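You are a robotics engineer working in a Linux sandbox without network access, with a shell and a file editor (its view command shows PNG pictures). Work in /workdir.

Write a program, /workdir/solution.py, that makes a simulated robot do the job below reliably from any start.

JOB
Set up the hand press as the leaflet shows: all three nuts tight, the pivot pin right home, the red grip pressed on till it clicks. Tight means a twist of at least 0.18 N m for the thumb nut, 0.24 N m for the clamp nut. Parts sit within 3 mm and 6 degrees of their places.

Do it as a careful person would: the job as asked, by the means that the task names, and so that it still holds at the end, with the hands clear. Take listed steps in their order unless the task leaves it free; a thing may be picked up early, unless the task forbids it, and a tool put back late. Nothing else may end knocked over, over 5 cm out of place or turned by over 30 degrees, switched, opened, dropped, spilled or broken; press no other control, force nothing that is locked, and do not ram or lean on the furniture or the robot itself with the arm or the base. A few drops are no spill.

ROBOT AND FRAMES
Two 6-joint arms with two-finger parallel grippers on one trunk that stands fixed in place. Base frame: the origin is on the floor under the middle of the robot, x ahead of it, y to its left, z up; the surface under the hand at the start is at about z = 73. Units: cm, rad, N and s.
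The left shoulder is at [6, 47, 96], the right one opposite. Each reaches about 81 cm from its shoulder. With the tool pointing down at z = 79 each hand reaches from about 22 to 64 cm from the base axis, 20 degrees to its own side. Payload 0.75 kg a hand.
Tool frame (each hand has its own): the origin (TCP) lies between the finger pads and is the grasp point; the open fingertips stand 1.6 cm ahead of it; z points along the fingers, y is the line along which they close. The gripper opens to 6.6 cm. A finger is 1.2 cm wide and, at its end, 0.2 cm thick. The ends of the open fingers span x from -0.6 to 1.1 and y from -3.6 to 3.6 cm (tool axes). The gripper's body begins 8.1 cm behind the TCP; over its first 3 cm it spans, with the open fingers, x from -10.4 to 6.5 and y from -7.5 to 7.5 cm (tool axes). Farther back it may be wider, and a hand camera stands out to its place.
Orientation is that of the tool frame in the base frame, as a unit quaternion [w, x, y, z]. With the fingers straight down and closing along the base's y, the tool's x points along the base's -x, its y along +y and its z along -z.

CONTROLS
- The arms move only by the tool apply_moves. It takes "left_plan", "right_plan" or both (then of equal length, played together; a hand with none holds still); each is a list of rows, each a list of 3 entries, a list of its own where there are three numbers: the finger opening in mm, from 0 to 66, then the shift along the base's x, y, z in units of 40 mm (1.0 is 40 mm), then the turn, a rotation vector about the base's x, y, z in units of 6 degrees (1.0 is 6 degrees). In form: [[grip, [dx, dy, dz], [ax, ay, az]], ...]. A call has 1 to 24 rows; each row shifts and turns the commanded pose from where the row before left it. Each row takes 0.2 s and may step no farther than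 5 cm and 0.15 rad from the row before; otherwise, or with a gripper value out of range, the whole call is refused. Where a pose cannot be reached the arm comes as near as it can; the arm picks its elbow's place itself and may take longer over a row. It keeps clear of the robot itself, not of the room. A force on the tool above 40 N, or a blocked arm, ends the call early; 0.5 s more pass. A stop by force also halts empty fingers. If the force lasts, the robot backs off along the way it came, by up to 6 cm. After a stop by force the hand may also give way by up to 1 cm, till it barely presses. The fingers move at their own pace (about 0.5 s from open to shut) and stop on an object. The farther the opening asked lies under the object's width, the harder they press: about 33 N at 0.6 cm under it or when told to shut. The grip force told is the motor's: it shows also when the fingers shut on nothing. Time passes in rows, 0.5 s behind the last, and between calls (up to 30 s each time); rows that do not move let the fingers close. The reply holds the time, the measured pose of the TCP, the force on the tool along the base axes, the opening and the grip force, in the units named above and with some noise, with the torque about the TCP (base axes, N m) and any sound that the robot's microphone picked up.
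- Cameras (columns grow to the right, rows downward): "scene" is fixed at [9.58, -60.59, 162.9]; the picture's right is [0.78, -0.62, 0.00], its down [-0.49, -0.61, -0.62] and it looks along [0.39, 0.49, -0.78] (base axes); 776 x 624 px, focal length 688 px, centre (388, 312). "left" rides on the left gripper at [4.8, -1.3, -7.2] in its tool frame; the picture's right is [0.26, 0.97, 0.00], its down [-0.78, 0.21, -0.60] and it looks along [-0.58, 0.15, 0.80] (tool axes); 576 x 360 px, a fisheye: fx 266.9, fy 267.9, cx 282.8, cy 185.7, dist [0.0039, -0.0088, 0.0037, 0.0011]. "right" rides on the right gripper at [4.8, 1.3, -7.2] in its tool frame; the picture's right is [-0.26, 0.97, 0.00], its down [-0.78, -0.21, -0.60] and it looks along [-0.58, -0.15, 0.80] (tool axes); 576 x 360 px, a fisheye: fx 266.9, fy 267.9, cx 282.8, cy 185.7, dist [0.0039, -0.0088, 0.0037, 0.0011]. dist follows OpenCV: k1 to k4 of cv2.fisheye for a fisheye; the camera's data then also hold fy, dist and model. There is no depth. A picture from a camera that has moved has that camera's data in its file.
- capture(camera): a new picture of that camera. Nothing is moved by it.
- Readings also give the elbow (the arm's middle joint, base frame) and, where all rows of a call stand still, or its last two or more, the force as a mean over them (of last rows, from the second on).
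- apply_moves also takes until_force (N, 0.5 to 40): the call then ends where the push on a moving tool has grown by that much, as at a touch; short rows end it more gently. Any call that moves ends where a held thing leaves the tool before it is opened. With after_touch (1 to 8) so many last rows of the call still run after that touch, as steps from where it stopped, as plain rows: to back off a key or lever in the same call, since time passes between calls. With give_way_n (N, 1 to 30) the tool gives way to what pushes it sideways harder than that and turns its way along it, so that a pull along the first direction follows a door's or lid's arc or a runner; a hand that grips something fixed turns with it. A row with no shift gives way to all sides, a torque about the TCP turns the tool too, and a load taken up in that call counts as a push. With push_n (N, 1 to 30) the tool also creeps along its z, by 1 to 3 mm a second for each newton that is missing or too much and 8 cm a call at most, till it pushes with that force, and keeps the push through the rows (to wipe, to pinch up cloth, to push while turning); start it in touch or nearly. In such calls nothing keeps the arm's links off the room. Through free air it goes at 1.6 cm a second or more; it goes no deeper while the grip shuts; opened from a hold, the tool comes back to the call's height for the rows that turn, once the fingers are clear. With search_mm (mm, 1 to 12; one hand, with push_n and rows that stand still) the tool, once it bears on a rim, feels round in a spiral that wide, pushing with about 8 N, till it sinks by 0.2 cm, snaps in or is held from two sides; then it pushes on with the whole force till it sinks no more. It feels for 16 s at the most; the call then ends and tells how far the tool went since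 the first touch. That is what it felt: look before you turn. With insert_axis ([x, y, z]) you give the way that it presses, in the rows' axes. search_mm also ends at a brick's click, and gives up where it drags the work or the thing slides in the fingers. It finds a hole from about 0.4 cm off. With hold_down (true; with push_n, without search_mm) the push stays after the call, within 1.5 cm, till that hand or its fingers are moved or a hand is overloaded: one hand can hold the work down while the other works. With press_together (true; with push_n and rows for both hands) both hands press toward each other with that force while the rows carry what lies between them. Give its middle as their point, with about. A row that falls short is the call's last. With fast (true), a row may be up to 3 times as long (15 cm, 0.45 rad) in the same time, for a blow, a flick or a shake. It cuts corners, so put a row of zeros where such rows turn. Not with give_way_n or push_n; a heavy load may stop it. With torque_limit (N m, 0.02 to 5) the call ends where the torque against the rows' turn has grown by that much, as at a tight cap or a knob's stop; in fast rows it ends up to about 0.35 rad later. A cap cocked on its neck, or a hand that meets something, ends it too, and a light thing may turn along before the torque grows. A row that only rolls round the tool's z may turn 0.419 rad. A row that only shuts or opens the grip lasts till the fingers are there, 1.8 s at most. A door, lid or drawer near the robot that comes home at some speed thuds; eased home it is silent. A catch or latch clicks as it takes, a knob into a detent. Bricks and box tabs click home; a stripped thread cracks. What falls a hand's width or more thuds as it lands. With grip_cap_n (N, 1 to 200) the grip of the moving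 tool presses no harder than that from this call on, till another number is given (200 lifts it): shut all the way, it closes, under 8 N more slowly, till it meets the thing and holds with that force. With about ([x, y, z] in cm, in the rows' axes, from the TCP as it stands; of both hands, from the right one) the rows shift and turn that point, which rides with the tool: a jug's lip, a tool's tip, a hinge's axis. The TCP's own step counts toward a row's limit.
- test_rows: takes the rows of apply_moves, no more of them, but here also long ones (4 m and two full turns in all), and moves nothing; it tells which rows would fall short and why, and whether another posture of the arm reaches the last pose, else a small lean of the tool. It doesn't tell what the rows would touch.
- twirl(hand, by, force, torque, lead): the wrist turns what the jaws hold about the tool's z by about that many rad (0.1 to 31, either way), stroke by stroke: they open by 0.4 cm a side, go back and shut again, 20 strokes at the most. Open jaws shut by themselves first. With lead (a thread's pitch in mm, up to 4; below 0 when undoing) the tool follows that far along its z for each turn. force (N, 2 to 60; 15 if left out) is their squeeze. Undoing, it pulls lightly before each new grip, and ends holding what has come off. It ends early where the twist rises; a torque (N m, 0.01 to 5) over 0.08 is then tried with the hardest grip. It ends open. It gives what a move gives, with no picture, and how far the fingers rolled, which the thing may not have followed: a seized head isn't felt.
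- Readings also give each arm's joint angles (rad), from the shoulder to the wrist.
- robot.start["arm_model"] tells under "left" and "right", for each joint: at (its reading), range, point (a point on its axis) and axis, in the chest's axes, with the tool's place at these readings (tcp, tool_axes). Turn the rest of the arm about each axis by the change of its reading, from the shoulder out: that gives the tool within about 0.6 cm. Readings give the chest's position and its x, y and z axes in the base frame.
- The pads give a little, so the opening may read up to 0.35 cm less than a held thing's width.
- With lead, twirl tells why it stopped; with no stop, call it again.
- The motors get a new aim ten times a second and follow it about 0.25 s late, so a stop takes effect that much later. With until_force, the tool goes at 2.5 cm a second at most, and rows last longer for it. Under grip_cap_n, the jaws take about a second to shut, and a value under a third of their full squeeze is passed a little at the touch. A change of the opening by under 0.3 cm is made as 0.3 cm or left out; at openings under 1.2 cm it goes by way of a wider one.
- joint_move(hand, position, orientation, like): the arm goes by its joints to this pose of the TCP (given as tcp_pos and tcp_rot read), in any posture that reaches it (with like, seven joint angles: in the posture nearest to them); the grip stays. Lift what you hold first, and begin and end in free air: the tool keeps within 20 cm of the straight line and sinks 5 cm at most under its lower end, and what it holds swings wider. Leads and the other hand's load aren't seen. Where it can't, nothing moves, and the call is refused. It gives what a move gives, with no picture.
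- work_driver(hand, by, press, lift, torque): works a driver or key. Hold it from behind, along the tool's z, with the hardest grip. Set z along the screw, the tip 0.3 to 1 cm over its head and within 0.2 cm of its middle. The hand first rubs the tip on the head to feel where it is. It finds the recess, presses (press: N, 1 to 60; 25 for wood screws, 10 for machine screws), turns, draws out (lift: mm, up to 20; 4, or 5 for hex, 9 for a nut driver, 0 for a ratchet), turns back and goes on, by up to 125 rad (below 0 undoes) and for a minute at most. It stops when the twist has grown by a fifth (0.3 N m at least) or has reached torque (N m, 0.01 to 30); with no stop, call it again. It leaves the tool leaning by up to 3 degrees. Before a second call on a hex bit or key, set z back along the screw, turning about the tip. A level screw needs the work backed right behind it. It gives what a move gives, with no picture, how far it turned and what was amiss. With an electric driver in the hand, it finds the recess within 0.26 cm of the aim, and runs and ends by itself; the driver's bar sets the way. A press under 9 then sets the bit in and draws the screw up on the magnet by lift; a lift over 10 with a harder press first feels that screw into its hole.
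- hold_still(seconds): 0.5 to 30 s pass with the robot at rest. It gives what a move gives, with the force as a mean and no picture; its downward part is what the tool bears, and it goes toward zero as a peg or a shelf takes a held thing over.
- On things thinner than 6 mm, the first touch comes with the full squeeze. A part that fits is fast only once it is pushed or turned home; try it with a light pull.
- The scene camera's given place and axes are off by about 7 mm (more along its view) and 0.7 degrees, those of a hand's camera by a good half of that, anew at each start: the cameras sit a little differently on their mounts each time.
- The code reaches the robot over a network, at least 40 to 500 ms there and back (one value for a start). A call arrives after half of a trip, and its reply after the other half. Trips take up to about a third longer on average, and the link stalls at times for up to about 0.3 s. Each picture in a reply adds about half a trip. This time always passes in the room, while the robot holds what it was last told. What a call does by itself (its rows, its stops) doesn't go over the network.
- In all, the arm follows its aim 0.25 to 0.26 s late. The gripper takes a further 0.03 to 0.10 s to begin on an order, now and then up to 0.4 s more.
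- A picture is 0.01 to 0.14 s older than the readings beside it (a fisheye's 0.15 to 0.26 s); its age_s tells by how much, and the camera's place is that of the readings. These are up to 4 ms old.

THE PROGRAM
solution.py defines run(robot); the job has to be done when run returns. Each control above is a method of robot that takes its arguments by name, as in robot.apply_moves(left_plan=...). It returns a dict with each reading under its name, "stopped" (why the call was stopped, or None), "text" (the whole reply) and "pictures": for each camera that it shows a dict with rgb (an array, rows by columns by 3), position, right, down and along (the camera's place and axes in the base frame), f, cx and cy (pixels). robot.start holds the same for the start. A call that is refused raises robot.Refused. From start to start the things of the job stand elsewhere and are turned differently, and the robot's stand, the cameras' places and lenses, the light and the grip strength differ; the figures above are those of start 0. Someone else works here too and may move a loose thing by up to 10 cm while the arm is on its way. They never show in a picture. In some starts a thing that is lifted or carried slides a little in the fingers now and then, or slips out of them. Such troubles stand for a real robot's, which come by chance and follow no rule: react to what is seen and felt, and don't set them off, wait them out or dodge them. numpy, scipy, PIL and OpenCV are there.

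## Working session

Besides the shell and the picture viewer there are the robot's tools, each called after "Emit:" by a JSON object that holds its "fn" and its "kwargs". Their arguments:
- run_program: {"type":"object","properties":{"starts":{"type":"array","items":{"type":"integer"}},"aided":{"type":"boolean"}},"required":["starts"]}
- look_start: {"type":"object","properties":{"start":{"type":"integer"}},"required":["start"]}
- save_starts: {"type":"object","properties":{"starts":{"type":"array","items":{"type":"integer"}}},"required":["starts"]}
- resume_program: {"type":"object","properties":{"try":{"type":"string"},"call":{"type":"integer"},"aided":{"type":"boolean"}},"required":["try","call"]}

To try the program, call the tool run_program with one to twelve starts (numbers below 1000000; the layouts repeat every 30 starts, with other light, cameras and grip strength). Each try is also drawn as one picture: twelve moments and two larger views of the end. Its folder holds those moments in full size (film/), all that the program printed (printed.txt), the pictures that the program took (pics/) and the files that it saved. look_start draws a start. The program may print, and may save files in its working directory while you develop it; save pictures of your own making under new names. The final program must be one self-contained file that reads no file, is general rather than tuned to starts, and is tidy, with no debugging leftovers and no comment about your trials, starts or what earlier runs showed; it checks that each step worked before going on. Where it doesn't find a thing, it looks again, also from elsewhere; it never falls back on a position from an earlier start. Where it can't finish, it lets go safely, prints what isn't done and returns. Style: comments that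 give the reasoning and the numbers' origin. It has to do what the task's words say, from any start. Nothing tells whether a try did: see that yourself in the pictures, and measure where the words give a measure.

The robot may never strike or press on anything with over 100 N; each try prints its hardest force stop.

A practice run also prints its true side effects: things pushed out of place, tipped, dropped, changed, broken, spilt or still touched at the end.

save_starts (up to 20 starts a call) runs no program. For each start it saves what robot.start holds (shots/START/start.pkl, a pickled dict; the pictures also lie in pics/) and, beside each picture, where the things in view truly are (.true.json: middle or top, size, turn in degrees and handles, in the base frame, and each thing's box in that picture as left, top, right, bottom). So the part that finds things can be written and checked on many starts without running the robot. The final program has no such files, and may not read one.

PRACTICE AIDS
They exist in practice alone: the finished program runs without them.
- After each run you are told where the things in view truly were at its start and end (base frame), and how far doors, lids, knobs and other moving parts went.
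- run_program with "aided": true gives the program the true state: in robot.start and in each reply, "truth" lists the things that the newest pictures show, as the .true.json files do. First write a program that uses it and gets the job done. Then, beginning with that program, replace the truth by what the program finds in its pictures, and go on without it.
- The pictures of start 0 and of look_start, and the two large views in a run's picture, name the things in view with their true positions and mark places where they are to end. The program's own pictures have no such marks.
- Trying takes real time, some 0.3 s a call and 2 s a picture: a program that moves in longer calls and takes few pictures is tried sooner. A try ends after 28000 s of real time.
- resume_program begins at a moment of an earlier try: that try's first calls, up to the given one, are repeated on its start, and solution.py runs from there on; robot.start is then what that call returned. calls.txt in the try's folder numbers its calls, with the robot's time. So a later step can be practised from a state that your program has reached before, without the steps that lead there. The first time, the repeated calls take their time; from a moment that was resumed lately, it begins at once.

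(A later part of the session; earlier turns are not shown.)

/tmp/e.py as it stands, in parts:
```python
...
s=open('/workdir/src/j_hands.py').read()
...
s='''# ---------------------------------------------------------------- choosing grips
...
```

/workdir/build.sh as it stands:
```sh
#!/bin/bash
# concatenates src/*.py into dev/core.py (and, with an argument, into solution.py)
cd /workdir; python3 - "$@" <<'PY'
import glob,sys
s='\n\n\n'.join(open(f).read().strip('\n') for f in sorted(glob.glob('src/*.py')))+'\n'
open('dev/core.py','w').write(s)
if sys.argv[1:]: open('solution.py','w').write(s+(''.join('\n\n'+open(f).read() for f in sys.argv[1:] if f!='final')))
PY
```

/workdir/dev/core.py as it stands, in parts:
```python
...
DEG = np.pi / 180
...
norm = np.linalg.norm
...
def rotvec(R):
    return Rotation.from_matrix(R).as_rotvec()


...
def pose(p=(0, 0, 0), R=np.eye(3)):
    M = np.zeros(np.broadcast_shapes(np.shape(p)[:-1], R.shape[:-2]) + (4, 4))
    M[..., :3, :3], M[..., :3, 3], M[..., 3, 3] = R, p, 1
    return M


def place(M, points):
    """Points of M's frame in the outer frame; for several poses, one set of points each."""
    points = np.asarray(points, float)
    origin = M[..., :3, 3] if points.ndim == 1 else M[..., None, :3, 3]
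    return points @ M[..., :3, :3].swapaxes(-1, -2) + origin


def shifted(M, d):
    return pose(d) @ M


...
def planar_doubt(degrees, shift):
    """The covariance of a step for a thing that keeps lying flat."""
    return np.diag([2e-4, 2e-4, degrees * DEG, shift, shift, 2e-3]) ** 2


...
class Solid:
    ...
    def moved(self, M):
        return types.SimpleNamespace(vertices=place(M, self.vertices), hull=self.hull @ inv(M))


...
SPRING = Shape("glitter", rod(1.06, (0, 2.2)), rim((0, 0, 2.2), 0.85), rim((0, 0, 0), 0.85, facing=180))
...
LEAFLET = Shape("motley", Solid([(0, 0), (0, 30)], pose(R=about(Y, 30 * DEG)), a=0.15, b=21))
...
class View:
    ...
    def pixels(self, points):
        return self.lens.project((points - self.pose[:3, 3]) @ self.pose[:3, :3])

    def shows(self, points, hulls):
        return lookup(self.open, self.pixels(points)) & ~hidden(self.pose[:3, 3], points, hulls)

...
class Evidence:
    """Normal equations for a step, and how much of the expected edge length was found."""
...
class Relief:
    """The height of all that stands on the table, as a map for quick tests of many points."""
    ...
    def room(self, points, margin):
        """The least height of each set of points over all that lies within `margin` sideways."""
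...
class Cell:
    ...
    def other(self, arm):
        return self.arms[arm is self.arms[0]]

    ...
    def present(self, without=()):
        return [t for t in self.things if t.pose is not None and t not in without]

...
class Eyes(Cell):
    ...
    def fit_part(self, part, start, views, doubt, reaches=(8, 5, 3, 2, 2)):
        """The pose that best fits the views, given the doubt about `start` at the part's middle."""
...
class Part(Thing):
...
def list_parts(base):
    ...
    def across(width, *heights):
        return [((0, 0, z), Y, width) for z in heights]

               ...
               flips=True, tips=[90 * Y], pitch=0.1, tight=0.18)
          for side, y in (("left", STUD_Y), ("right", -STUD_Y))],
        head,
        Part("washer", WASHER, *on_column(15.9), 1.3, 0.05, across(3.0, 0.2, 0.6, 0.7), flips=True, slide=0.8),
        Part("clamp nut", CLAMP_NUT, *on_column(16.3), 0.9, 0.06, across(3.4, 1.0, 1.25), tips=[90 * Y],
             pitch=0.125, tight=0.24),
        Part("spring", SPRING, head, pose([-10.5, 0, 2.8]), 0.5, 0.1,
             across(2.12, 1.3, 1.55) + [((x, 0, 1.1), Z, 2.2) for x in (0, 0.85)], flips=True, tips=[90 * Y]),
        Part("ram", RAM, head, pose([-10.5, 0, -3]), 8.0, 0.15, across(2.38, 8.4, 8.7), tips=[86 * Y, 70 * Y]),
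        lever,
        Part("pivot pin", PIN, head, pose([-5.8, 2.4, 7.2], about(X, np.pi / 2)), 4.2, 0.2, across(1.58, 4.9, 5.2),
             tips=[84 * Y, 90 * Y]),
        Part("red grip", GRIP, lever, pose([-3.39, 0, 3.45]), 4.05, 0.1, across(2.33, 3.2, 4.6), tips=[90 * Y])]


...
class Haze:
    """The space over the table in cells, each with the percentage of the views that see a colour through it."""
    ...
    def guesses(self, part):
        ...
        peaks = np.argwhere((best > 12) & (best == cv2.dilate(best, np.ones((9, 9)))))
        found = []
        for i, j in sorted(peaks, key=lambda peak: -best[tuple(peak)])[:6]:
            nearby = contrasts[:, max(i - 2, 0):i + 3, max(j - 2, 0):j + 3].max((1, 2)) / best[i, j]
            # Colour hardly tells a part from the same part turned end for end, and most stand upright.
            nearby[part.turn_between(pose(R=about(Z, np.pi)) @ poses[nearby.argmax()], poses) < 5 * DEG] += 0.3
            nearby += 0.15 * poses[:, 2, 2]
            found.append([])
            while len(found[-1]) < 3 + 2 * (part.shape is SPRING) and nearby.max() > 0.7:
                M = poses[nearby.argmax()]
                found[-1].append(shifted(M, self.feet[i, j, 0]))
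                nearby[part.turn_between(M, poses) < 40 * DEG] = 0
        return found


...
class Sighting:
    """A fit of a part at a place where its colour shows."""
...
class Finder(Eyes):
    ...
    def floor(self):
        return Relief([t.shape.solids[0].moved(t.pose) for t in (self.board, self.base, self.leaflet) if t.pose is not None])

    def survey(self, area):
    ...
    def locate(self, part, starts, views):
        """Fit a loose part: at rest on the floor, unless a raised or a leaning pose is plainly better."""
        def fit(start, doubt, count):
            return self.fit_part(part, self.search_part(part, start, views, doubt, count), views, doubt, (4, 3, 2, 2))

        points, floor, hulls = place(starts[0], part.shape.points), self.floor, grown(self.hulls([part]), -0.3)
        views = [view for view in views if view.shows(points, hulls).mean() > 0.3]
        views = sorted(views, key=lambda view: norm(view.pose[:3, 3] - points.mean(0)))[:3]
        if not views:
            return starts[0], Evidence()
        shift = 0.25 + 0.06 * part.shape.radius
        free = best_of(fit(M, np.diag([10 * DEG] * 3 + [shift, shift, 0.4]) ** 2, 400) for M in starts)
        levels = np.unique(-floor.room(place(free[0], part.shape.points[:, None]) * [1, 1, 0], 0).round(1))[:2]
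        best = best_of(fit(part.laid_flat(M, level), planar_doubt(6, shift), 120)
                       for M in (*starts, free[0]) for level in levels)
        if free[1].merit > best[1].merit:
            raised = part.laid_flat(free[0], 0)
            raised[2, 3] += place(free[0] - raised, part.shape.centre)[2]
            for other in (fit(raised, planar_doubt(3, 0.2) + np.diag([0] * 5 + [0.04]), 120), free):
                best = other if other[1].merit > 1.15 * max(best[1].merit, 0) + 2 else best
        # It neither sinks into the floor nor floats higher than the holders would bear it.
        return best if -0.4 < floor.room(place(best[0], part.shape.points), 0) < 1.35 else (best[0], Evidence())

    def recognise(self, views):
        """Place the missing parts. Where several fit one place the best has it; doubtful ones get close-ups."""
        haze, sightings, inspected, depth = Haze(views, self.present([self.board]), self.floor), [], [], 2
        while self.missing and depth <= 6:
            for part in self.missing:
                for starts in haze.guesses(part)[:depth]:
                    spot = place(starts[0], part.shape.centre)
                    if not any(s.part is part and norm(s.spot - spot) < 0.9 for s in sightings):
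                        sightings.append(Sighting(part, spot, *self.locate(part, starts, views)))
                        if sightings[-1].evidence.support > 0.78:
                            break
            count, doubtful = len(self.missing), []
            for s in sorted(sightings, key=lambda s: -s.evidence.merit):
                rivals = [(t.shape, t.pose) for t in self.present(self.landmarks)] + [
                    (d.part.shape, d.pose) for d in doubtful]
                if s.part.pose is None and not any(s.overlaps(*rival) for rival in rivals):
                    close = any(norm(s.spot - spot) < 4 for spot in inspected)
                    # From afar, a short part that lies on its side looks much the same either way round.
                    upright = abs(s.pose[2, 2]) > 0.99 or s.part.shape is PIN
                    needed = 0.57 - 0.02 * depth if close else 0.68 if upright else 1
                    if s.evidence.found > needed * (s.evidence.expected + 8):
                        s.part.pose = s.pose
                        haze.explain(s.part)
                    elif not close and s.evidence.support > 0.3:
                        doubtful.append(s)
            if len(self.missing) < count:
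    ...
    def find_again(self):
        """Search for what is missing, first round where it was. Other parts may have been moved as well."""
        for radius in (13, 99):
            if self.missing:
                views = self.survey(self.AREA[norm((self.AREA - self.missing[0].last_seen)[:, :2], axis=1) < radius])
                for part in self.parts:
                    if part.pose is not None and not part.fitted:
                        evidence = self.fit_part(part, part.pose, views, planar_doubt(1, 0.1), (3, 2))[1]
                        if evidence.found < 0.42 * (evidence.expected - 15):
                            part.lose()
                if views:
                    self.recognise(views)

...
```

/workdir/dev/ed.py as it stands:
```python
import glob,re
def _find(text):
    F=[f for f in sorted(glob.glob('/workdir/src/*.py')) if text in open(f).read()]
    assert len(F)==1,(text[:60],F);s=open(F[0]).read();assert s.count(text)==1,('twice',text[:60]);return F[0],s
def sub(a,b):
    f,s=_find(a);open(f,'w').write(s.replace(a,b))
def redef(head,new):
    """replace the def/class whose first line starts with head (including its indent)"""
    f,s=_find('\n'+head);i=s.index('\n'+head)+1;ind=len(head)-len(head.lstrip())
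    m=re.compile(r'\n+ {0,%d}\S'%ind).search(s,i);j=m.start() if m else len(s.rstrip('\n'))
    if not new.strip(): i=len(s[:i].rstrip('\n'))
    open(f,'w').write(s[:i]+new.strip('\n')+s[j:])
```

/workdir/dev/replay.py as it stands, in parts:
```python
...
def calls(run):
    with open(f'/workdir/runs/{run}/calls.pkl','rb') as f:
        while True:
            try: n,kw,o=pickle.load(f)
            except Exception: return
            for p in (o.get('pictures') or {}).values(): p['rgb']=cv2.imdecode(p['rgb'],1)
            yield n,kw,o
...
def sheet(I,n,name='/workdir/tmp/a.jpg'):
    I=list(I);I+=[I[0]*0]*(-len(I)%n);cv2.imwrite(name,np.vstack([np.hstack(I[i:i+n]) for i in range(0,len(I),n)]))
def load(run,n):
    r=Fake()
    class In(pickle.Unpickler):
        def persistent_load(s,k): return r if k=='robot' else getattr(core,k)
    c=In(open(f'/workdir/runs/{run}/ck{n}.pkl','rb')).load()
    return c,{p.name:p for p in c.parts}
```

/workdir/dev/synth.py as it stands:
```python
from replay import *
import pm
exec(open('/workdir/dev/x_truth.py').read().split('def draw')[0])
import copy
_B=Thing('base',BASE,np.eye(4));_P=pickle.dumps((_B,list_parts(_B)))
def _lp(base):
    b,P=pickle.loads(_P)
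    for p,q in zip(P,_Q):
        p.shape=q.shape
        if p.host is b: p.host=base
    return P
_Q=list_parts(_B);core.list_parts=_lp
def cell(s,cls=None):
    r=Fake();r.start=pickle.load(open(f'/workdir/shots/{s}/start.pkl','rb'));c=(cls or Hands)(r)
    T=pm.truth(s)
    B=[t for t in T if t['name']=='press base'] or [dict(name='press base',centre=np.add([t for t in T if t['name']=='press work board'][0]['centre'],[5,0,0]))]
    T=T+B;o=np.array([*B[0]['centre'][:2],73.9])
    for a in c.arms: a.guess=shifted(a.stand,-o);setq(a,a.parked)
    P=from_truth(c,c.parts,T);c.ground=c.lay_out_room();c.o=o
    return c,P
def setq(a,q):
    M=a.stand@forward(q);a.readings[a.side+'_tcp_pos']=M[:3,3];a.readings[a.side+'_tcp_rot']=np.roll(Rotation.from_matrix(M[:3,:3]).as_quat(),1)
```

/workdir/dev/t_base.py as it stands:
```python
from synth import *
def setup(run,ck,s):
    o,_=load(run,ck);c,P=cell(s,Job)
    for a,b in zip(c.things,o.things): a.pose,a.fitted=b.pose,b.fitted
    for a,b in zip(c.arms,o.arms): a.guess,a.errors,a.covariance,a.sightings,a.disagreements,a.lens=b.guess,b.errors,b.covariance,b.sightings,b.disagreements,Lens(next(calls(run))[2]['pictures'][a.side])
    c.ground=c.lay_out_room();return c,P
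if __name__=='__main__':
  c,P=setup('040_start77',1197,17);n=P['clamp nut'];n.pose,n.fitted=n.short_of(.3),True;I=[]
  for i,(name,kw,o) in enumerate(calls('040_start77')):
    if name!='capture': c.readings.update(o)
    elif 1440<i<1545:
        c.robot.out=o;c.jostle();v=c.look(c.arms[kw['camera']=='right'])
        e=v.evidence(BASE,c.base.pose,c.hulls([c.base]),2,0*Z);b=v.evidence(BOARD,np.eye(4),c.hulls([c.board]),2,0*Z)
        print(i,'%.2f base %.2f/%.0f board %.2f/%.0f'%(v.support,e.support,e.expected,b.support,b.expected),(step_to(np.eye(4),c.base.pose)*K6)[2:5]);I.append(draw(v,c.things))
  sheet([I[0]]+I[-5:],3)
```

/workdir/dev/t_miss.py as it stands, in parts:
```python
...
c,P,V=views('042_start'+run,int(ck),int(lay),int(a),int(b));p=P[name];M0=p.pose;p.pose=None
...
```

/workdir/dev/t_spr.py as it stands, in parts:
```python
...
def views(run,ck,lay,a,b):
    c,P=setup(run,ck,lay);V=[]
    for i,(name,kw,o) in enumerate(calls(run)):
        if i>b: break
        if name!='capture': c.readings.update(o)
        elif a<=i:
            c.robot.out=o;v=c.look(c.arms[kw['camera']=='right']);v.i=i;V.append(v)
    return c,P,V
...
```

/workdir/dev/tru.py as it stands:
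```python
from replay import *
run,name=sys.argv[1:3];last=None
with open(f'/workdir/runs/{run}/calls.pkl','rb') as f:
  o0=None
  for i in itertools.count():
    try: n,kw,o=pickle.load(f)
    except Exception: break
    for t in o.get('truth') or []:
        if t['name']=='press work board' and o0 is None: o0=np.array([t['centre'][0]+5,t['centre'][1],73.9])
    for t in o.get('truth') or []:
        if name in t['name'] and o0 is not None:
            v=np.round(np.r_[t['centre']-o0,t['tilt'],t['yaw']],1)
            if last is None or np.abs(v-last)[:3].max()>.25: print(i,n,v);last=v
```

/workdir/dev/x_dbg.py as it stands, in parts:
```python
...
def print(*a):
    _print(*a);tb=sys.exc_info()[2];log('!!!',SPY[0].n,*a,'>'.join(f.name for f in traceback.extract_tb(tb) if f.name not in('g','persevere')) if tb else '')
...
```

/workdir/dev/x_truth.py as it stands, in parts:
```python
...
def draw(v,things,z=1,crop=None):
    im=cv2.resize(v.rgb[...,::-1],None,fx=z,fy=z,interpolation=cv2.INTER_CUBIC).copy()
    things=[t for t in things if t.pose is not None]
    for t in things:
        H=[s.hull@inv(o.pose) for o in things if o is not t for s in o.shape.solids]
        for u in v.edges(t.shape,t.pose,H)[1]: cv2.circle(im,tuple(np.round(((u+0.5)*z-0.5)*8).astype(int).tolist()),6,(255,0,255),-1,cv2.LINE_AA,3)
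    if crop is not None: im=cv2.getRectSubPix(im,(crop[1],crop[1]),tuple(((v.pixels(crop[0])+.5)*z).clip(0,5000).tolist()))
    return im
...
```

```bash
cd /workdir && cat dev/t_miss.py dev/t_spr.py | head -60; ./st 043 'fit ram' 133 | cut -c1-200; grep -n 'recognise' runs/043_start133/log.txt | head -3 | cut -c1-300; cat src/e_vision.py
```

```text
from t_spr import *
run,ck,lay,a,b,name=sys.argv[1:7]
c,P,V=views('042_start'+run,int(ck),int(lay),int(a),int(b));p=P[name];M0=p.pose;p.pose=None
print(run,name,'later found at',None if M0 is None else (place(M0,p.shape.centre),M0[:3,2]))
haze=Haze(V,c.present([c.board]),c.floor)
for starts in haze.guesses(p)[:5]:
    M,e=c.locate(p,starts,V);print('  ',place(starts[0],p.shape.centre),len(starts),'->',place(M,p.shape.centre),M[:3,2],'%.2f of %.0f'%(e.found/(e.expected+8),e.expected))
from t_base import *
def views(run,ck,lay,a,b):
    c,P=setup(run,ck,lay);V=[]
    for i,(name,kw,o) in enumerate(calls(run)):
        if i>b: break
        if name!='capture': c.readings.update(o)
        elif a<=i:
            c.robot.out=o;v=c.look(c.arms[kw['camera']=='right']);v.i=i;V.append(v)
    return c,P,V
if __name__=='__main__':
  c,P,V=views('042_start105',446,15,130,222);p=P['spring'];at=np.array([-15.6,7.7,1.06])
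  print(p.rests[1])
  W=[v for v in V if v.shows(at[None],c.hulls()).all() and norm(v.pose[:3,3]-at)<40]
  M=pose(at*[1,1,0],about(Z,150*DEG))@p.rests[1]
  best=best_of(c.fit_part(p,pose(at*[1,1,0],about(Z,y*DEG))@p.rests[1],W[:5],planar_doubt(8,.3)) for y in range(0,180,15))
  print(best[0],best[1].support);p.pose=best[0]
  I=[];J=[]
  for v in W[:6]:
    u=v.pixels(at);crop=lambda im:cv2.resize(cv2.getRectSubPix(im,(70,70),tuple(u.tolist())),None,fx=3,fy=3,interpolation=cv2.INTER_CUBIC)
    I.append(crop(v.rgb[...,::-1].copy()));J.append(crop(cv2.cvtColor(np.uint8(255*v.likeness('glitter')),cv2.COLOR_GRAY2BGR)))
    e=c.fit_part(p,p.pose,[v],1e-8*np.eye(6),(2,))[1];print(v.i,round(norm(v.pose[:3,3]-at)),'%.2f %.0f'%(e.support,e.expected))
  sheet(I+J,6)
## 133  fit ram t 3178
1648 plan   right final 2.38 tilts [20.0 90.8]
!!! 1652 the ram is no longer where it was. fit>fetch>carry_out>close_on>confirm
1660 survey 3
1676 recognise 16 cpu 16 ram MISSING
1747 survey 29
1751 recognise 4 cpu 13 ram MISSING
!!! 1751 the ram is not to be seen. fit>fetch
1758 survey 3
1758 recognise 0 cpu 5 ram MISSING
1830 survey 31
1830 recognise 0 cpu 13 ram MISSING
!!! 1830 the ram is not to be seen. fit>fetch
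1838 survey 3
1843 recognise 5 cpu 7 ram MISSING
1920 survey 32
1920 recognise 0 cpu 11 ram MISSING
!!! 1920 the ram is not to be seen. fit>fetch
1927 survey 3
1932 recognise 5 cpu 10 ram MISSING
1995 survey 29
1999 recognise 4 cpu 7 ram [16.3 -36.7 1.3] t86 T[.0 .0 -1.2] t86
1999 plan   right park[-9.2 -30.8 .6] 2.38 tilts [34.0 34.0]
!!! 2001 the ram is no longer where it was. fit>fetch>carry_out>close_on>confirm
4:74 recognise 12 cpu 53 ram [16.2 -36.5 1.0] t70 T[0.0 0.1 -0.0] t71
114:1676 recognise 16 cpu 16 ram MISSING
116:1751 recognise 4 cpu 13 ram MISSING
# ---------------------------------------------------------------- pictures

class Lens:
    """A hand camera's fisheye, after OpenCV's model."""

    def __init__(self, picture):
        self.size = np.array(picture["rgb"].shape[1::-1])
        self.focal = np.array([picture["f"], picture["fy"]])
        self.centre = np.array([picture["cx"], picture["cy"]]) - 0.5    # counted from a pixel's middle
        self.terms = np.r_[picture["dist"][::-1], 1]
        self.lit = self.open_area([])
        # The ray through every third pixel; the distortion is under a pixel and left out here.
        v, u = ((grid(*[np.arange(1, n, 3) for n in self.size[::-1]]) - self.centre[::-1]) / self.focal[::-1]).T
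        self.rays = (rot(np.c_[-v, u, 0 * u]) @ Z).reshape(self.size[1] // 3, -1, 3)

    def project(self, points):
        across = np.hypot(points[..., :1], points[..., 1:2]) + 1e-9
        off_axis = np.arctan2(across, points[..., 2:])
        bent = off_axis * np.polyval(self.terms, np.minimum(off_axis ** 2, 2.2))
        return points[..., :2] * (bent / across) * self.focal + self.centre

    def open_area(self, bodies):
        """The pixels inside the lens's dark rim that none of these convex bodies covers."""
        area = np.zeros(self.size[::-1], np.uint8)
        cv2.circle(area, self.centre.astype(int).tolist(), int(1.08 * self.focal[0]), 1, -1)
        cv2.rectangle(area, (0, 0), (self.size - 1).tolist(), 0, 7)
        for points in bodies:
            ahead = points[angle(points, Z) < 80 * DEG]
            if len(ahead) > 2:
                cv2.fillConvexPoly(area, cv2.convexHull(self.project(ahead).astype(np.int32)), 0)
        return cv2.erode(area, np.ones((7, 7))) > 0


def lookup(image, pixels):
    at = (pixels + 0.5).astype(int)
    return image[at[..., 1].clip(0, image.shape[0] - 1), at[..., 0].clip(0, image.shape[1] - 1)]


def blurred(image, sigma):
    return cv2.GaussianBlur(image.astype(np.float32), (0, 0), sigma)


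def above(values, limit, width):
    """A soft comparison, from 0 to 1."""
    return 0.5 + 0.5 * np.tanh((values - limit) / width)


class View:
    """One picture, with the pose of its camera and the parts of the robot that were in its way."""
    FAINT = 0.035       # a step of this share of the brightness per pixel is just above grain

    def __init__(self, rgb, lens, camera, bodies):
        self.rgb, self.lens, self.pose = rgb, lens, camera
        self.open = lens.open_area(bodies)
        self.robot = grown([hull_of(points) for points in bodies], 0.15)
        self.wood = np.array([205, 175, 125])

    def pixels(self, points):
        return self.lens.project((points - self.pose[:3, 3]) @ self.pose[:3, :3])

    def shows(self, points, hulls):
        return lookup(self.open, self.pixels(points)) & ~hidden(self.pose[:3, 3], points, hulls)

    def balance(self, hulls):
        """Take the bare board as the measure for brightness and colour cast."""
        points = grid(np.arange(*BOARD_X), np.arange(*BOARD_Y), [0.05])
        points = points[self.shows(points, hulls)]
        if len(points) > 50:
            self.wood = np.percentile(lookup(self.rgb, self.pixels(points)), 60, axis=0)
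        self.tint_map.cache_clear()

    @functools.lru_cache(4)
    def channels(self):
        """Brightness and two colour differences, and the brightness of the surroundings."""
        mix = np.array([[0.33, 0.33, 0.33], [0.8, -0.8, 0], [0.35, 0.35, -0.7]]) / 255
        image = blurred(cv2.transform(np.float32(self.rgb), mix), 0.6)
        return image, blurred(image[..., 0], 3) + 0.15

    def likeness(self, colour):
        """For each pixel, from 0 to 1. The limits part the colours of the materials as close pictures show them."""
        red, green, blue = cv2.split(cv2.log((blurred(self.rgb, 0.8) + 8) / np.float32(self.wood + 8)))
        light, warm, cold = (red + green + blue) / 3, red - green, blue - green
        if colour == "wood":
            return above(warm, -0.14, 0.04) * above(cold, -0.3, 0.1) * above(-cold, -0.24, 0.05)
        if colour == "green":
            return (above(-warm, 0.4, 0.1) + above(-warm - cold, 0.58, 0.08)) / 2    # the table is a duller green
        if colour == "brass":
            return above(-cold, 0.25, 0.1) * above(-warm, -0.4, 0.1)
        if colour == "red":
            return above(warm, 0.45, 0.15)
        if colour == "glitter":     # wire mirrors all round it, in thin bright lines
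            lines = cv2.morphologyEx(light, cv2.MORPH_TOPHAT, np.ones((9, 9), np.uint8))
            wire = above(blurred(lines, 3), 0.1, 0.04) * above(cold - warm, 0.1, 0.07)
            return cv2.morphologyEx(wire, cv2.MORPH_CLOSE, np.ones((9, 9), np.uint8))
        neutral = above(warm, -0.3, 0.04) * above(warm + cold, -0.14, 0.06)
        grey = neutral * above(cold - warm, 0.16, 0.07)
        if colour == "dark":    # from above it mirrors the ceiling
            return np.maximum(grey * above(-light, 0.1, 0.2), neutral * above(-light, 1, 0.15) * above(-warm, -0.2, 0.1))
        return grey * above(light, -0.5, 0.2)

    @functools.lru_cache(30)
    def tint_map(self, colour, blur):
        return np.float16(blurred(self.likeness(colour) * self.open, blur) / (blurred(self.open, blur) + 1e-3))

    @functools.lru_cache(24)
    def edge_map(self, blur):
        """The edges with their direction doubled, so that clutter cancels in the blur."""
        image, level = self.channels()
        gx, gy = cv2.Sobel(image, -1, 1, 0, scale=1 / 8), cv2.Sobel(image, -1, 0, 1, scale=1 / 8)
        xx, xy, yy = [cv2.transform(product, np.ones((1, 3))) for product in (gx * gx, gx * gy, gy * gy)]
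        weight = self.open / (xx + yy + (self.FAINT * level) ** 2)
        return np.float16(blurred(cv2.merge([(xx - yy) * weight, 2 * xy * weight]), blur / 2) * (1 + blur / 6))

    def trace(self, middles, directions):
        """Pixel, outward normal and length of edge pieces given in the camera's frame."""
        a, b = self.lens.project(middles - directions / 2), self.lens.project(middles + directions / 2)
        return (a + b) / 2, unit(b - a)[:, ::-1] * [-1, 1], norm(b - a, axis=1)

    def rate(self, shape, poses, blur):
        """For each pose: the length of outline that the picture bears out, and the length in view."""
        stride = slice(None, None, 1 + 2 * (len(shape.pieces) // (1400 if blur < 3 else 500)))
        middles, directions, first, second = shape.pieces[stride].swapaxes(0, 1)
        seen_from = inv(self.pose) @ poses
        eyes = inv(seen_from)[:, :3, 3]
        facing = eyes @ first.T > dot(middles, first), eyes @ second.T > dot(middles, second)
        which, piece = np.nonzero(facing[0] != facing[1])
        R, side = seen_from[which, :3, :3], np.where(facing[0][which, piece], 1, -1)[:, None]
        pixel, outward, length = self.trace(np.einsum("nij,nj->ni", R, middles[piece]) + seen_from[which, :3, 3],
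                                            np.einsum("nij,nj->ni", R, directions[piece] * side))
        tint, edges = self.tint_map(shape.colour, blur), self.edge_map(blur)
        nx, ny = outward.T
        edge = dot(lookup(edges, pixel), np.c_[nx * nx - ny * ny, 2 * nx * ny])
        inner, outer = [lookup(tint, pixel + k * blur * outward).astype(float) for k in (-1, 1)]
        length *= lookup(self.open, pixel)
        found = edge * (0.25 + 0.25 * inner) + 0.5 * (inner - outer)
        return np.array([np.bincount(which, length * share, len(poses)) for share in (found, 1)])

    def edges(self, shape, M, hulls):
        """The edge pieces that should show: points, pixels, normals, lengths and weights."""
        eye = place(inv(M), self.pose[:3, 3])
        first, second = dot((eye - shape.pieces[:, :1]), shape.pieces[:, 2:]).T > 0
        weight = np.where(first != second, 1, shape.creases * first)
        keep = np.flatnonzero(weight)
        for i, solid in enumerate(shape.solids):
            behind = hidden(eye, shape.pieces[keep, 0], grown([solid.hull], -0.07))
            keep = keep[~behind | (shape.owners[keep] == i)]
        seen_from = inv(self.pose) @ M
        points, near = place(M, shape.pieces[keep, 0]), place(seen_from, shape.pieces[keep, 0])
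        pixel, normal, length = self.trace(near, shape.pieces[keep, 1] @ seen_from[:3, :3].T)
        free = lookup(self.lens.lit, pixel)
        free[free] = ~(hidden(np.zeros(3), near[free], self.robot)
                       | hidden(self.pose[:3, 3], points[free], grown(hulls, -0.04)))
        length = np.minimum(length, 8)
        return points[free], pixel[free], normal[free], length[free], (weight[keep] * length / 4)[free]

    def probe(self, pixel, normal, length, reach):
        """How far along each normal the picture has an edge, and how distinct that is (0 to 1)."""
        image, level = self.channels()
        steps = np.arange(-reach - 1, reach + 1.01, 0.5)
        line = pixel[:, None] + steps[:, None] * normal[:, None]
        aside = (normal[:, ::-1] * [1, -1] * length[:, None] / 3)[:, None]
        profile = sum(cv2.remap(image, np.float32(line + k * aside), None, cv2.INTER_CUBIC,
                                borderMode=cv2.BORDER_REPLICATE) for k in (-1, 0, 1)) / 3
        slope = norm(profile[:, 2:] - profile[:, :-2], axis=2) / lookup(level, pixel)[:, None]
        a, b, c, steps = slope[:, :-2], slope[:, 1:-1], slope[:, 2:], steps[2:-2]
        distinct = b * b / (b * b + self.FAINT ** 2) * ((b >= a) & (b > c))
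        best = np.arange(len(b)), (distinct * np.sqrt(b) * np.exp(-1.5 * (steps / reach) ** 2)).argmax(1)
        between = (0.25 * (c - a) / np.maximum(2 * b - a - c, 1e-6)).clip(-0.25, 0.25)
        return steps[best[1]] + between[best], distinct[best]

    def evidence(self, shape, M, hulls, reach, pivot):
        """What the edges say about a step of the shape about the pivot."""
        points, pixel, normal, length, weight = self.edges(shape, M, hulls)
        if not len(points):
            return Evidence()
        offset, distinct = self.probe(pixel, normal, length, reach)
        gain = np.stack([dot(self.pixels(points + 1e-3 * a) - self.pixels(points), normal) * 1e3
                         for a in (X, Y, Z)], 1)
        J = np.c_[np.cross(points - pivot, gain), gain]
        # An edge is found to 0.25 px, but neighbours err alike, so each counts as good to 0.6 px.
        trust = weight * distinct / (1 + (2.5 * offset / reach) ** 2) ** 2 / 0.6 ** 2
        found = distinct * np.exp(-(offset / 1.2) ** 4)
        if shape is SPRING:     # its outline is ragged and much the same from all sides
            found += (1 - found) * min(self.coils(M), 0.7)
        return Evidence(J.T @ (J * trust[:, None]), J.T @ (trust * offset), weight @ found, weight.sum())

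    def coils(self, M):
        """From 0 to 1: how well glittering stripes run round the spring in this pose."""
        seen_from, (bearing, height) = inv(self.pose) @ M, grid(np.arange(0, 360, 15) * DEG, [0.5, 1.1, 1.7]).T
        outward = about(Z, bearing) @ X @ seen_from[:3, :3].T
        points = place(seen_from, np.outer(height, Z)) + outward
        facing = dot(outward, unit(points)) < -0.35
        pixel, (nx, ny) = [a[facing].T for a in self.trace(points, 0.1 * np.cross(outward, seen_from[:3, 2]))[:2]]
        stripes = dot(lookup(self.edge_map(4), pixel.T), np.c_[nx * nx - ny * ny, 2 * nx * ny])
        return np.clip(stripes @ lookup(self.tint_map("glitter", 2), pixel.T) / (len(stripes) + 1), 0, 1)


@dataclasses.dataclass
class Evidence:
    """Normal equations for a step, and how much of the expected edge length was found."""
    information: np.ndarray = dataclasses.field(default_factory=lambda: np.zeros((6, 6)))
    pull: np.ndarray = dataclasses.field(default_factory=lambda: np.zeros(6))
    found: float = 0.0
    expected: float = 0.0

    def __add__(self, other):
        return Evidence(self.information + other.information, self.pull + other.pull,
                        self.found + other.found, self.expected + other.expected)

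    def through(self, slopes):
        return Evidence(slopes.T @ self.information @ slopes, slopes.T @ self.pull, self.found, self.expected)

    @property
    def merit(self):
        return self.found - 0.3 * self.expected

    @property
    def support(self):
        return self.found / (self.expected + 2)


def best_of(fits):
    return max(fits, key=lambda fit: fit[1].merit)


def evolve(rate, doubt, count, blurs):
    """The best rated step within the doubt: keep the best few and scatter new ones round them, ever closer."""
    steps = random.multivariate_normal(np.zeros(6), doubt, count)
    for stage, blur in enumerate(blurs):
        best = steps[np.argsort(0.002 * dot(steps @ inv(doubt), steps) - rate(steps, blur))[:12]]
        parents = np.repeat(best, min(count // 20, 25), axis=0)
        # Differences between good steps point along the valley in which the best one lies.
        along = random.permutation(parents) - random.permutation(parents)
        scatter = random.multivariate_normal(np.zeros(6), doubt, len(parents)) * 0.3 * 0.55 ** stage
        steps = np.vstack([best, parents + 0.4 * along + scatter])
    return best[0]
```

```bash
cd /workdir && sed -i "s/'042_start'+run/run/" dev/t_miss.py && cat >> dev/t_miss.py <<'E'
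if len(sys.argv)>7:
    at=np.array(eval(sys.argv[7]));print('leaflet',c.leaflet.pose[:3,3],rotvec(c.leaflet.pose[:3,:3])/DEG,'floor',-c.floor.room(at[None]*[1,1,0],0))
    W=sorted([v for v in V if v.shows(at[None],[]).all()],key=lambda v:norm(v.pose[:3,3]-at))[:4]
    sheet([cv2.resize(cv2.getRectSubPix(im,(160,120),tuple((v.pixels(at)*im.shape[1]/576).tolist())),None,fx=2,fy=2) for k in (0,1) for v in W for im in [cv2.resize(draw(v,c.present()),(576,360)) if k else v.rgb[...,::-1].copy()]],4)
E
grep -n CHECKPOINT runs/043_start133/log.txt | tail -3; grep -n 'LEAFLET' src/d_parts.py -A3; ./py t_miss.py 043_start133 1648 13 1653 1676 ram "[16.2,-36.7,.1]"
```

```text
96:CHECKPOINT 1527
109:CHECKPOINT 1648
135:CHECKPOINT 2001
49:LEAFLET = Shape("motley", Solid([(0, 0), (0, 30)], pose(R=about(Y, 30 * DEG)), a=0.15, b=21))
043_start133 ram later found at (array([ 16.19, -36.47,   1.03]), array([0.93, 0.13, 0.34]))
   [ 14.67 -36.8    1.03] 2 -> [ 16.48 -36.68   0.27] [0.93 0.12 0.34] 0.00 of 0
   [6.67 6.8  5.38] 1 -> [6.18 6.18 4.57] [ 0. -0.  1.] 0.00 of 0
   [-23.33  38.     4.58] 1 -> [-26.18  37.74   4.58] [-0.  0.  1.] 0.14 of 95
   [ 14.67 -32.4    4.58] 1 -> [ 15.38 -32.67   5.58] [-0.29  0.31  0.91] 0.00 of 0
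   [-23.33  40.4    3.68] 1 -> [-22.17  40.33   3.67] [0. 0. 1.] 0.15 of 88
leaflet [ 18.79 -25.23  -0.9 ] [0.01 0.02 7.31] floor -0.8999999761581421
```

View /workdir/tmp/a.jpg

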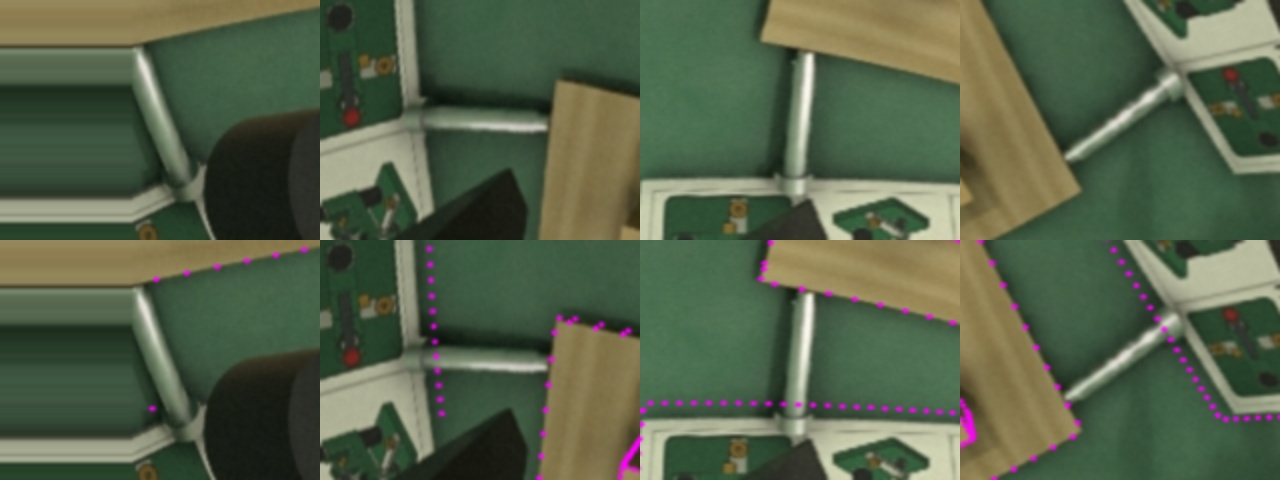

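```bash
cd /workdir && cat > dev/t_leaf.py <<'E'
from t_spr import *
for d in sorted(glob.glob('/workdir/runs/043_*')):
    run=d.split('/')[-1];s=int(run.split('start')[1]);ck=sorted(int(f.split('ck')[-1][:-4]) for f in glob.glob(d+'/ck*.pkl'))[1]
    o,_=load(run,ck);T={t['name']:t for t in next(calls(run))[2]['truth']};b=T['press work board'];org=np.array([b['centre'][0]+5,b['centre'][1],73.9]);t=T['leaflet']
    print(s,None if o.leaflet.pose is None else (t['centre']-org-o.leaflet.centre,round(rotvec(o.leaflet.pose[:3,:3])[2]/DEG,1)),{k:v for k,v in t.items() if k in('size','yaw','tilt')})
E
./py t_leaf.py
```

```text
120 (array([1.85, 0.06, 0.31]), np.float64(-1.0)) {'size': [42.0, 19.3, 26.5], 'yaw': -91.0, 'tilt': 0}Traceback (most recent call last):
  File "/workdir/dev/t_leaf.py", line 4, in <module>
    o,_=load(run,ck);T={t['name']:t for t in next(calls(run))[2]['truth']};b=T['press work board'];org=np.array([b['centre'][0]+5,b['centre'][1],73.9]);t=T['leaflet']
                                                                                                                                                          ~^^^^^^^^^^^
KeyError: 'leaflet'
```

```bash
cd /workdir && cat > dev/t_leaf.py <<'E'
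from t_spr import *
I=[]
for d in sorted(glob.glob('/workdir/runs/043_*')):
    run=d.split('/')[-1];s=int(run.split('start')[1]);ck=sorted(int(f.split('ck')[-1][:-4]) for f in glob.glob(d+'/ck*.pkl'))[1]
    o,_=load(run,ck);T={t['name']:t for x in itertools.islice(calls(run),60) for t in x[2].get('truth') or []};b=T['press work board'];org=np.array([b['centre'][0]+5,b['centre'][1],73.9]);t=T['leaflet']
    print(s,None if o.leaflet.pose is None else (t['centre']-org-o.leaflet.centre,round(rotvec(o.leaflet.pose[:3,:3])[2]/DEG-t['yaw']-90,1)))
    if s in(133,120):
        c,P,V=views(run,ck,s%30,1,ck);pts=place(c.leaflet.pose,LEAFLET.pieces[:,0])
        I+=[draw(v,[c.leaflet]) for v in sorted(V,key=lambda v:-v.shows(pts,[]).mean())[:3]]
sheet(I,3)
E
./py t_leaf.py
```

```text
120 (array([1.85, 0.06, 0.31]), np.float64(-0.0))
121 (array([1.89, 0.07, 0.31]), np.float64(-0.0))
122 (array([1.88, 0.29, 0.31]), np.float64(-0.0))
123 (array([ 1.82, -0.22,  0.31]), np.float64(0.1))
126 (array([ 1.92, -0.15,  0.31]), np.float64(0.5))
128 (array([1.83, 0.08, 0.31]), np.float64(0.3))
129 (array([1.86, 0.39, 0.31]), np.float64(-0.1))
132 (array([ 1.88, -0.18,  0.31]), np.float64(0.3))
133 (array([1.87, 0.28, 0.31]), np.float64(0.3))
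135 (array([1.84, 0.19, 0.31]), np.float64(0.9))
142 (array([1.78, 0.23, 0.3 ]), np.float64(0.1))
145 (array([1.93, 0.12, 0.31]), np.float64(-0.4))
```

View /workdir/tmp/a.jpg

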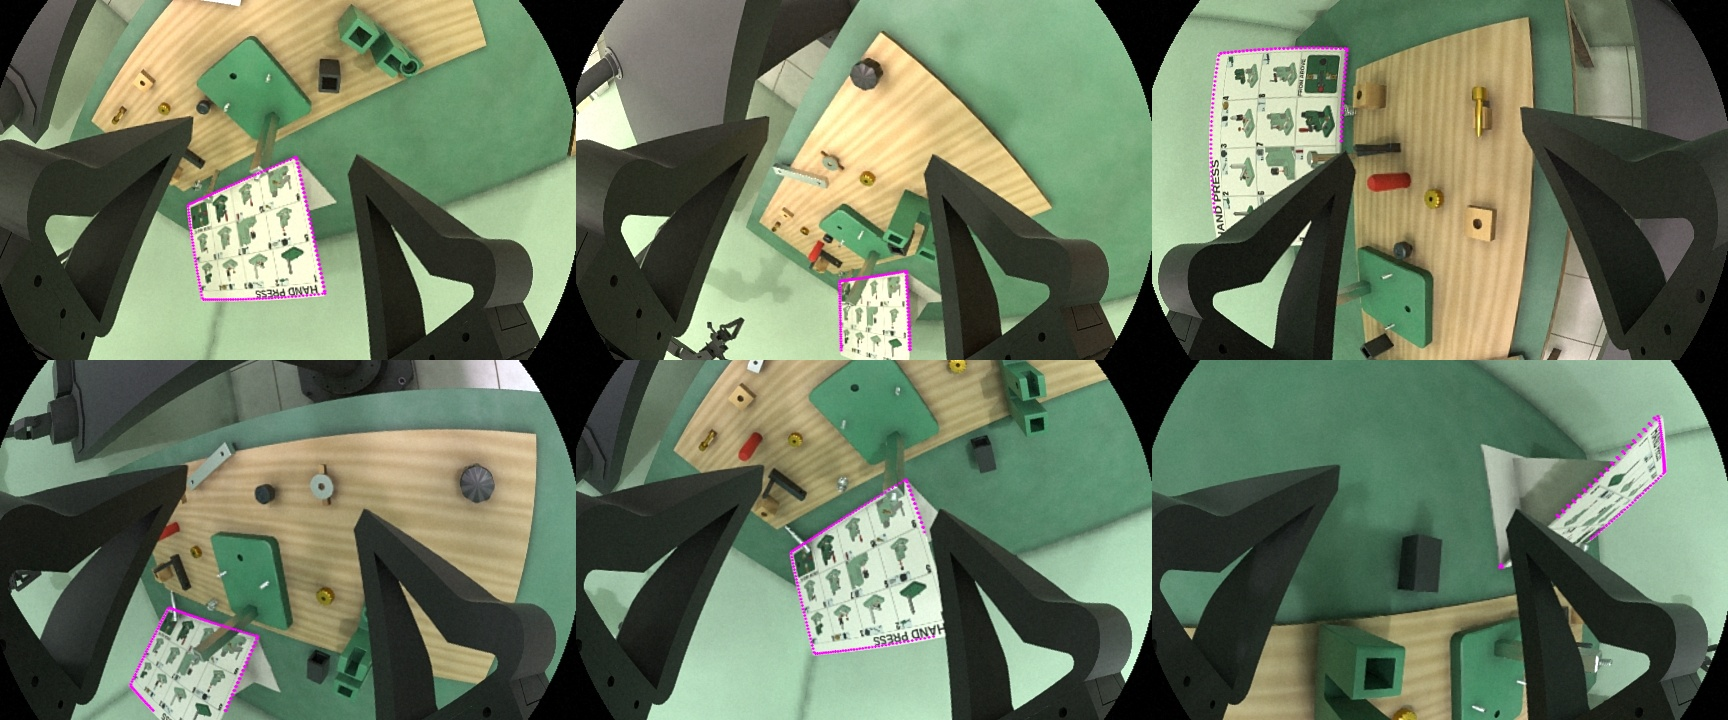

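```bash
cd /workdir && ./py tru.py 043_start133 leaflet | head -8 | cut -c1-200; ./st 043 'fit die|take_stock' 142 | cut -c1-200;  grep -n CHECKPOINT runs/043_start142/log.txt | head -5
```

```text
0 start [ 28.1 -24.   12.4   0.  -83. ]
702 apply_moves [ 28.4 -24.   12.4   0.  -83. ]
1310 apply_moves [ 28.7 -23.9  12.4   0.  -82. ]
## 142  take_stock t 0
80 survey 26
102 recognise 22 cpu 79 die [-24.1 7.8 .1] t97 T[.3 .3 .3] t90
## 142  fit die t 402
146 plan  (0,0.5) left park[-11.4 22.9 1.3] 2.58 tilts [2.7 6.0]
!!! 149 the die is no longer where it was. fit>fetch>carry_out>close_on>confirm
158 survey 3
158 recognise 0 cpu 2 die MISSING
235 survey 34
240 recognise 5 cpu 13 die MISSING
!!! 240 the die is not to be seen. fit>fetch
248 survey 3
252 recognise 4 cpu 7 die [-23.8 8.1 .4] t90 T[0 0 .0] t90
252 plan   left park[-9.1 33.1 1.3] 2.58 tilts [.0 .0]
276 feed 9 [.2 .5 -.4 2.5 -1.5 2.7] J3 102 F [-6.0 .7 10.0]
283 plan   left final 2.58 tilts [42.0 48.0]
303 meas .85 [.3 .3 -.5 .4 -.5 -.2]
315 feed 12 [0 -.2 -.1 -.4 .5 -.2] J3 69 F [-2.0 1.0 4.1]
317 meas .80 [.3 -.1 -.1 -.2 0 .1]
323 feed 4 [-.1 -.6 -.3 .1 -.3 1.9] J3 69 F [-8.2 11.0 9.9]
331 exam .81 [.2 .2 .4] T[0 .0 -.1] t0 base [-.1 .0 -.1]
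1:CHECKPOINT 0
5:CHECKPOINT 102
7:CHECKPOINT 102
15:CHECKPOINT 146
34:CHECKPOINT 331
```

```bash
cd /workdir && ./py t_miss.py 043_start142 146 22 147 240 die "[-23.8,8.1,.4]"
```

```text
043_start142 die later found at (array([-24.14,   7.81,   0.12]), array([ 0.38,  0.92, -0.12]))
   [-23.73   8.4    0.39] 3 -> [-23.85   8.28  -0.18] [0. 0. 1.] 0.00 of 0
   [  3.87 -36.4    2.05] 3 -> [  4.23 -37.06   1.25] [ 0. -0.  1.] 0.46 of 87
   [20.27 -3.2   0.35] 3 -> [20.81 -3.39  0.39] [-0.5  -0.87 -0.  ] 0.00 of 0
leaflet [ 19.95 -24.5   -0.89] [0.01 0.   5.14] floor -0.8999999761581421
```

View /workdir/tmp/a.jpg

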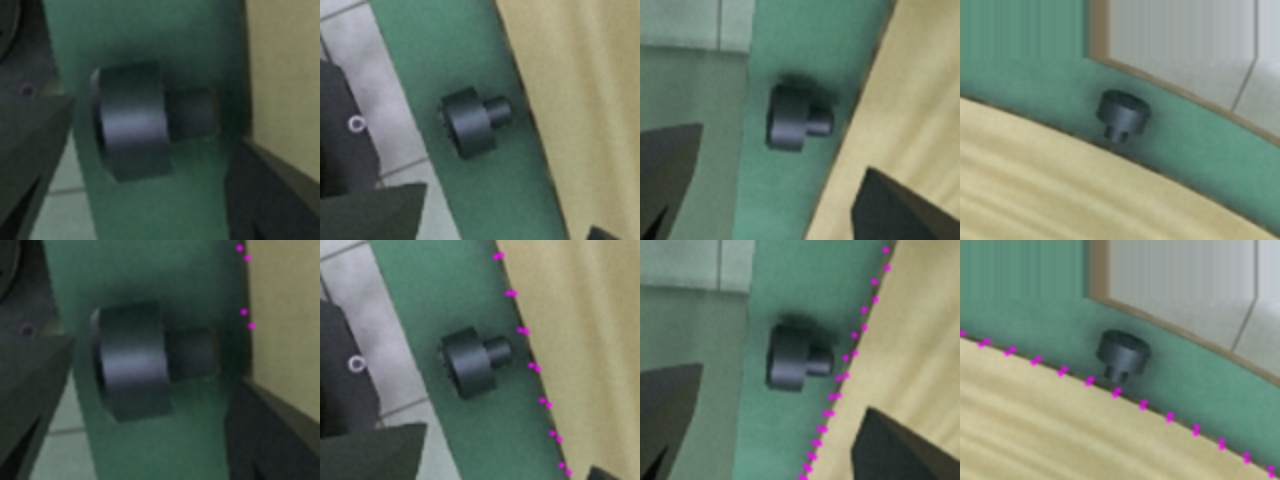

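```bash
cd /workdir && cat > tmp/e3.py <<'E'
from ed import *
sub('''            while len(found[-1]) < 3 + 2 * (part.shape is SPRING) and nearby.max() > 0.7:
''','''            while len(found[-1]) < 9 and nearby.max() > 0.7:
''')
sub('''                        sightings.append(Sighting(part, spot, *self.locate(part, starts, views)))
''','''                        starts = starts if seen_closely(spot) else starts[:3 + 2 * (part.shape is SPRING)]
                        sightings.append(Sighting(part, spot, *self.locate(part, starts, views)))
''')
sub('''        haze, sightings, inspected, depth = Haze(''','''        def seen_closely(spot):
            return any(norm(spot - other) < 4 for other in inspected)

        haze, sightings, inspected, depth = Haze(''')
sub('''                    close = any(norm(s.spot - spot) < 4 for spot in inspected)
''','''                    close = seen_closely(s.spot)
''')
sub('''        return Relief([t.shape.solids[0].moved(t.pose) for t in (self.board, self.base, self.leaflet) if t.pose is not None])
''','''        """The heights that parts may lie on. None lies behind the leaflet, though one may push it back a little."""
        behind = [] if self.leaflet.pose is None else [LEAFLET.solids[0].moved(shifted(self.leaflet.pose, 2 * X))]
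        return Relief([t.shape.solids[0].moved(t.pose) for t in (self.board, self.base)] + behind)
''')
sub('''        points, floor, hulls = place(starts[0]''','''        def borne(M):   # it neither sinks into the floor nor floats higher than the holders would bear it
            return -0.25 < floor.room(place(M, part.shape.points), 0) < 1.35

        points, floor, hulls = place(starts[0]''')
sub('''                best = other if other[1].merit > 1.15 * max(best[1].merit, 0) + 2 else best
        # It neither sinks into the floor nor floats higher than the holders would bear it.
        return best if -0.4 < floor.room(place(best[0], part.shape.points), 0) < 1.35 else (best[0], Evidence())
''','''                if borne(other[0]) and other[1].merit > 1.15 * max(best[1].merit, 0) * borne(best[0]) + 2:
                    best = other
        return best if borne(best[0]) else (best[0], Evidence())
''')
sub('''                for part in self.parts:
                    if part.pose is not None and not part.fitted:
''','''                if views and self.leaflet.pose is not None:
                    M, evidence = self.fit_part(self.leaflet, self.leaflet.pose, views, planar_doubt(1, 0.5))
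                    self.leaflet.pose = M if evidence.support > 0.45 else self.leaflet.pose
                for part in self.parts:
                    if part.pose is not None and not part.fitted:
''')
sub('''across(2.38, 8.4, 8.7), tips=[86 * Y, 70 * Y]),''','''across(2.38, 8.4, 8.7) + across(1.38, 5.5),
             tips=[86 * Y, 70 * Y]),''')
E
PYTHONPATH=dev python3 tmp/e3.py && ./build.sh && cat dev/t_find.py; ./st 043 'fit spacer|lay_out' 126 128 | cut -c1-200
```

```text
from synth import *
def setup(s,cls=None):
    c,P=cell(s-30,cls or Finder);V,B,A,_=pickle.load(open(f'/workdir/tmp/v{s}.pkl','rb'));c.move(c.base,B)
    c.things=c.landmarks+[c.leaflet]+c.parts
    for p in c.parts: p.pose=None
    for v in V: v.lens.rays=c.arms[0].lens.rays
    T={}
    for t in pm.truth(s-30):
        T.setdefault(KEY.get(t['name'],t['name']),[]).append(dict(t,p=np.array(t['centre'])-c.o))
    return c,P,V[2:],T
if __name__=='__main__':
  for s in map(int,sys.argv[1:]):
    c,P,V,T=setup(s);t0=time.process_time()
    V=[v for v in V if v.support>.55][:18];c.find_press=lambda:0;c.survey=lambda a:V;CU=[];c.close_ups=lambda sh,M:CU.append(place(M,sh.centre).round().astype(int)[:2]) or []
    c.find_all();out=[]
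    for p in c.parts:
        tt=T.get(p.name.replace('left ','').replace('right ',''))
        D=lambda M:min(norm(place(M,p.shape.centre)-t['p']) for t in tt) if tt else -1
        if p.pose is None or not 0<=D(p.pose)<.25: out.append('| %s %s '%(p.name,'MISSING' if p.pose is None else 'd%.1f %s tilt %.0f'%(D(p.pose),place(p.pose,p.shape.centre).round(1),angle(p.pose[:3,2],Z)/DEG)))
    print(s,'cpu %.1f'%(time.process_time()-t0),len(CU),*out)
    pickle.dump({t.name:t.pose for t in c.things},open(f'/workdir/tmp/f{s}.pkl','wb'))
## 126  lay_out t 386
## 126  fit spacer t 634
236 plan   left park[-14.0 8.0 .0] 3.2 tilts [53.8 66.0]
   TEXT 255 
!!! 256 the spacer doesn't come up. fit>fetch>carry_out
257 plan   left park[-16.0 2.0 .0] 4.28 tilts [50.7 72.0]
!!! 273 the spacer isn't between the fingers. fit>fetch>carry_out>close_on
280 survey 3
284 recognise 4 cpu 6 spacer [17.0 17.2 .7] t90 T[0 0 0] t90
284 plan  (-24,2.2) left park[-13.6 -7.4 1.6] 3.2 tilts [48.0 48.0]
   TEXT 304 
!!! 305 the spacer doesn't come up. fit>fetch>carry_out
306 plan head  left park[2.6 34.7 .0] 3.6 tilts [24.0 24.0]
335 feed 9 [.2 -.9 -.3 2.1 .5 3.8] J3 92 F [-1.7 -.5 6.1]
341 plan   left park[-18.0 10.0 .0] 3.2 tilts [51.2 36.0]
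374 feed 10 [.3 .1 .3 2.3 -.9 6.5] J3 66 F [-8.1 13.4 8.1]
381 plan   right final 4.28 tilts [48.0 48.0]
412 meas .75 [.5 .2 .1 -.3 .0 .2]
418 feed 6 [0 .3 .6 .2 -.1 .4] J3 57 F [-.7 .3 2.1]
420 meas .72 [.0 -.2 -.1 -.1 .2 0]
438 feed 16 [0 .3 .3 -.4 -.6 .1] J3 59 F [-13.0 -7.5 4.7]
445 exam .82 [0 .3 .3] T[.0 .0 0] t180 base [-.1 -.2 0]
## 128  lay_out t 220
108 plan spacer  right park[2.0 4.0 .0] 3.2 tilts [54.0 54.0]
145 feed 12 [.2 .1 .4 0 .1 3.5] J3 84 F [-8.1 -7.5 8.0]
180 feed 26 [-.1 .6 -.1 -.2 .1 -.4] J3 77 F [-10.2 -4.0 3.5]
221 feed 27 [.1 .1 0 .8 -.1 .3] J3 58 F [1.8 2.6 3.4]
## 128  fit spacer t 642
343 plan   right final 3.2 tilts [42.0 42.0]
368 feed 23 [1.0 -.5 -.1 1.8 2.4 18.7] J3 71 F [-4.0 -8.2 17.0]
!!! 369 the spacer isn't between the fingers. fit>fetch>carry_out>close_on
392 survey 9
392 recognise 0 cpu 3 spacer [2.0 8.3 2.8] t0 T[.1 .0 -.1] t0
392 plan   right final 3.2 tilts [42.0 42.0]
416 meas .74 [.5 -.1 .6 -.4 -.2 .0]
430 feed 14 [-.2 0 .2 0 -.6 -2.3] J3 62 F [6.9 9.1 .0]
432 meas .74 [.2 .1 .4 .2 -.1 -.2]
451 feed 17 [.4 .1 .0 -.5 -.4 -.5] J3 69 F [1.6 1.5 2.9]
457 exam .86 [.1 .3 1.8] T[0 .1 -.1] t0 base [-1.3 -2.0 -7.1]
```

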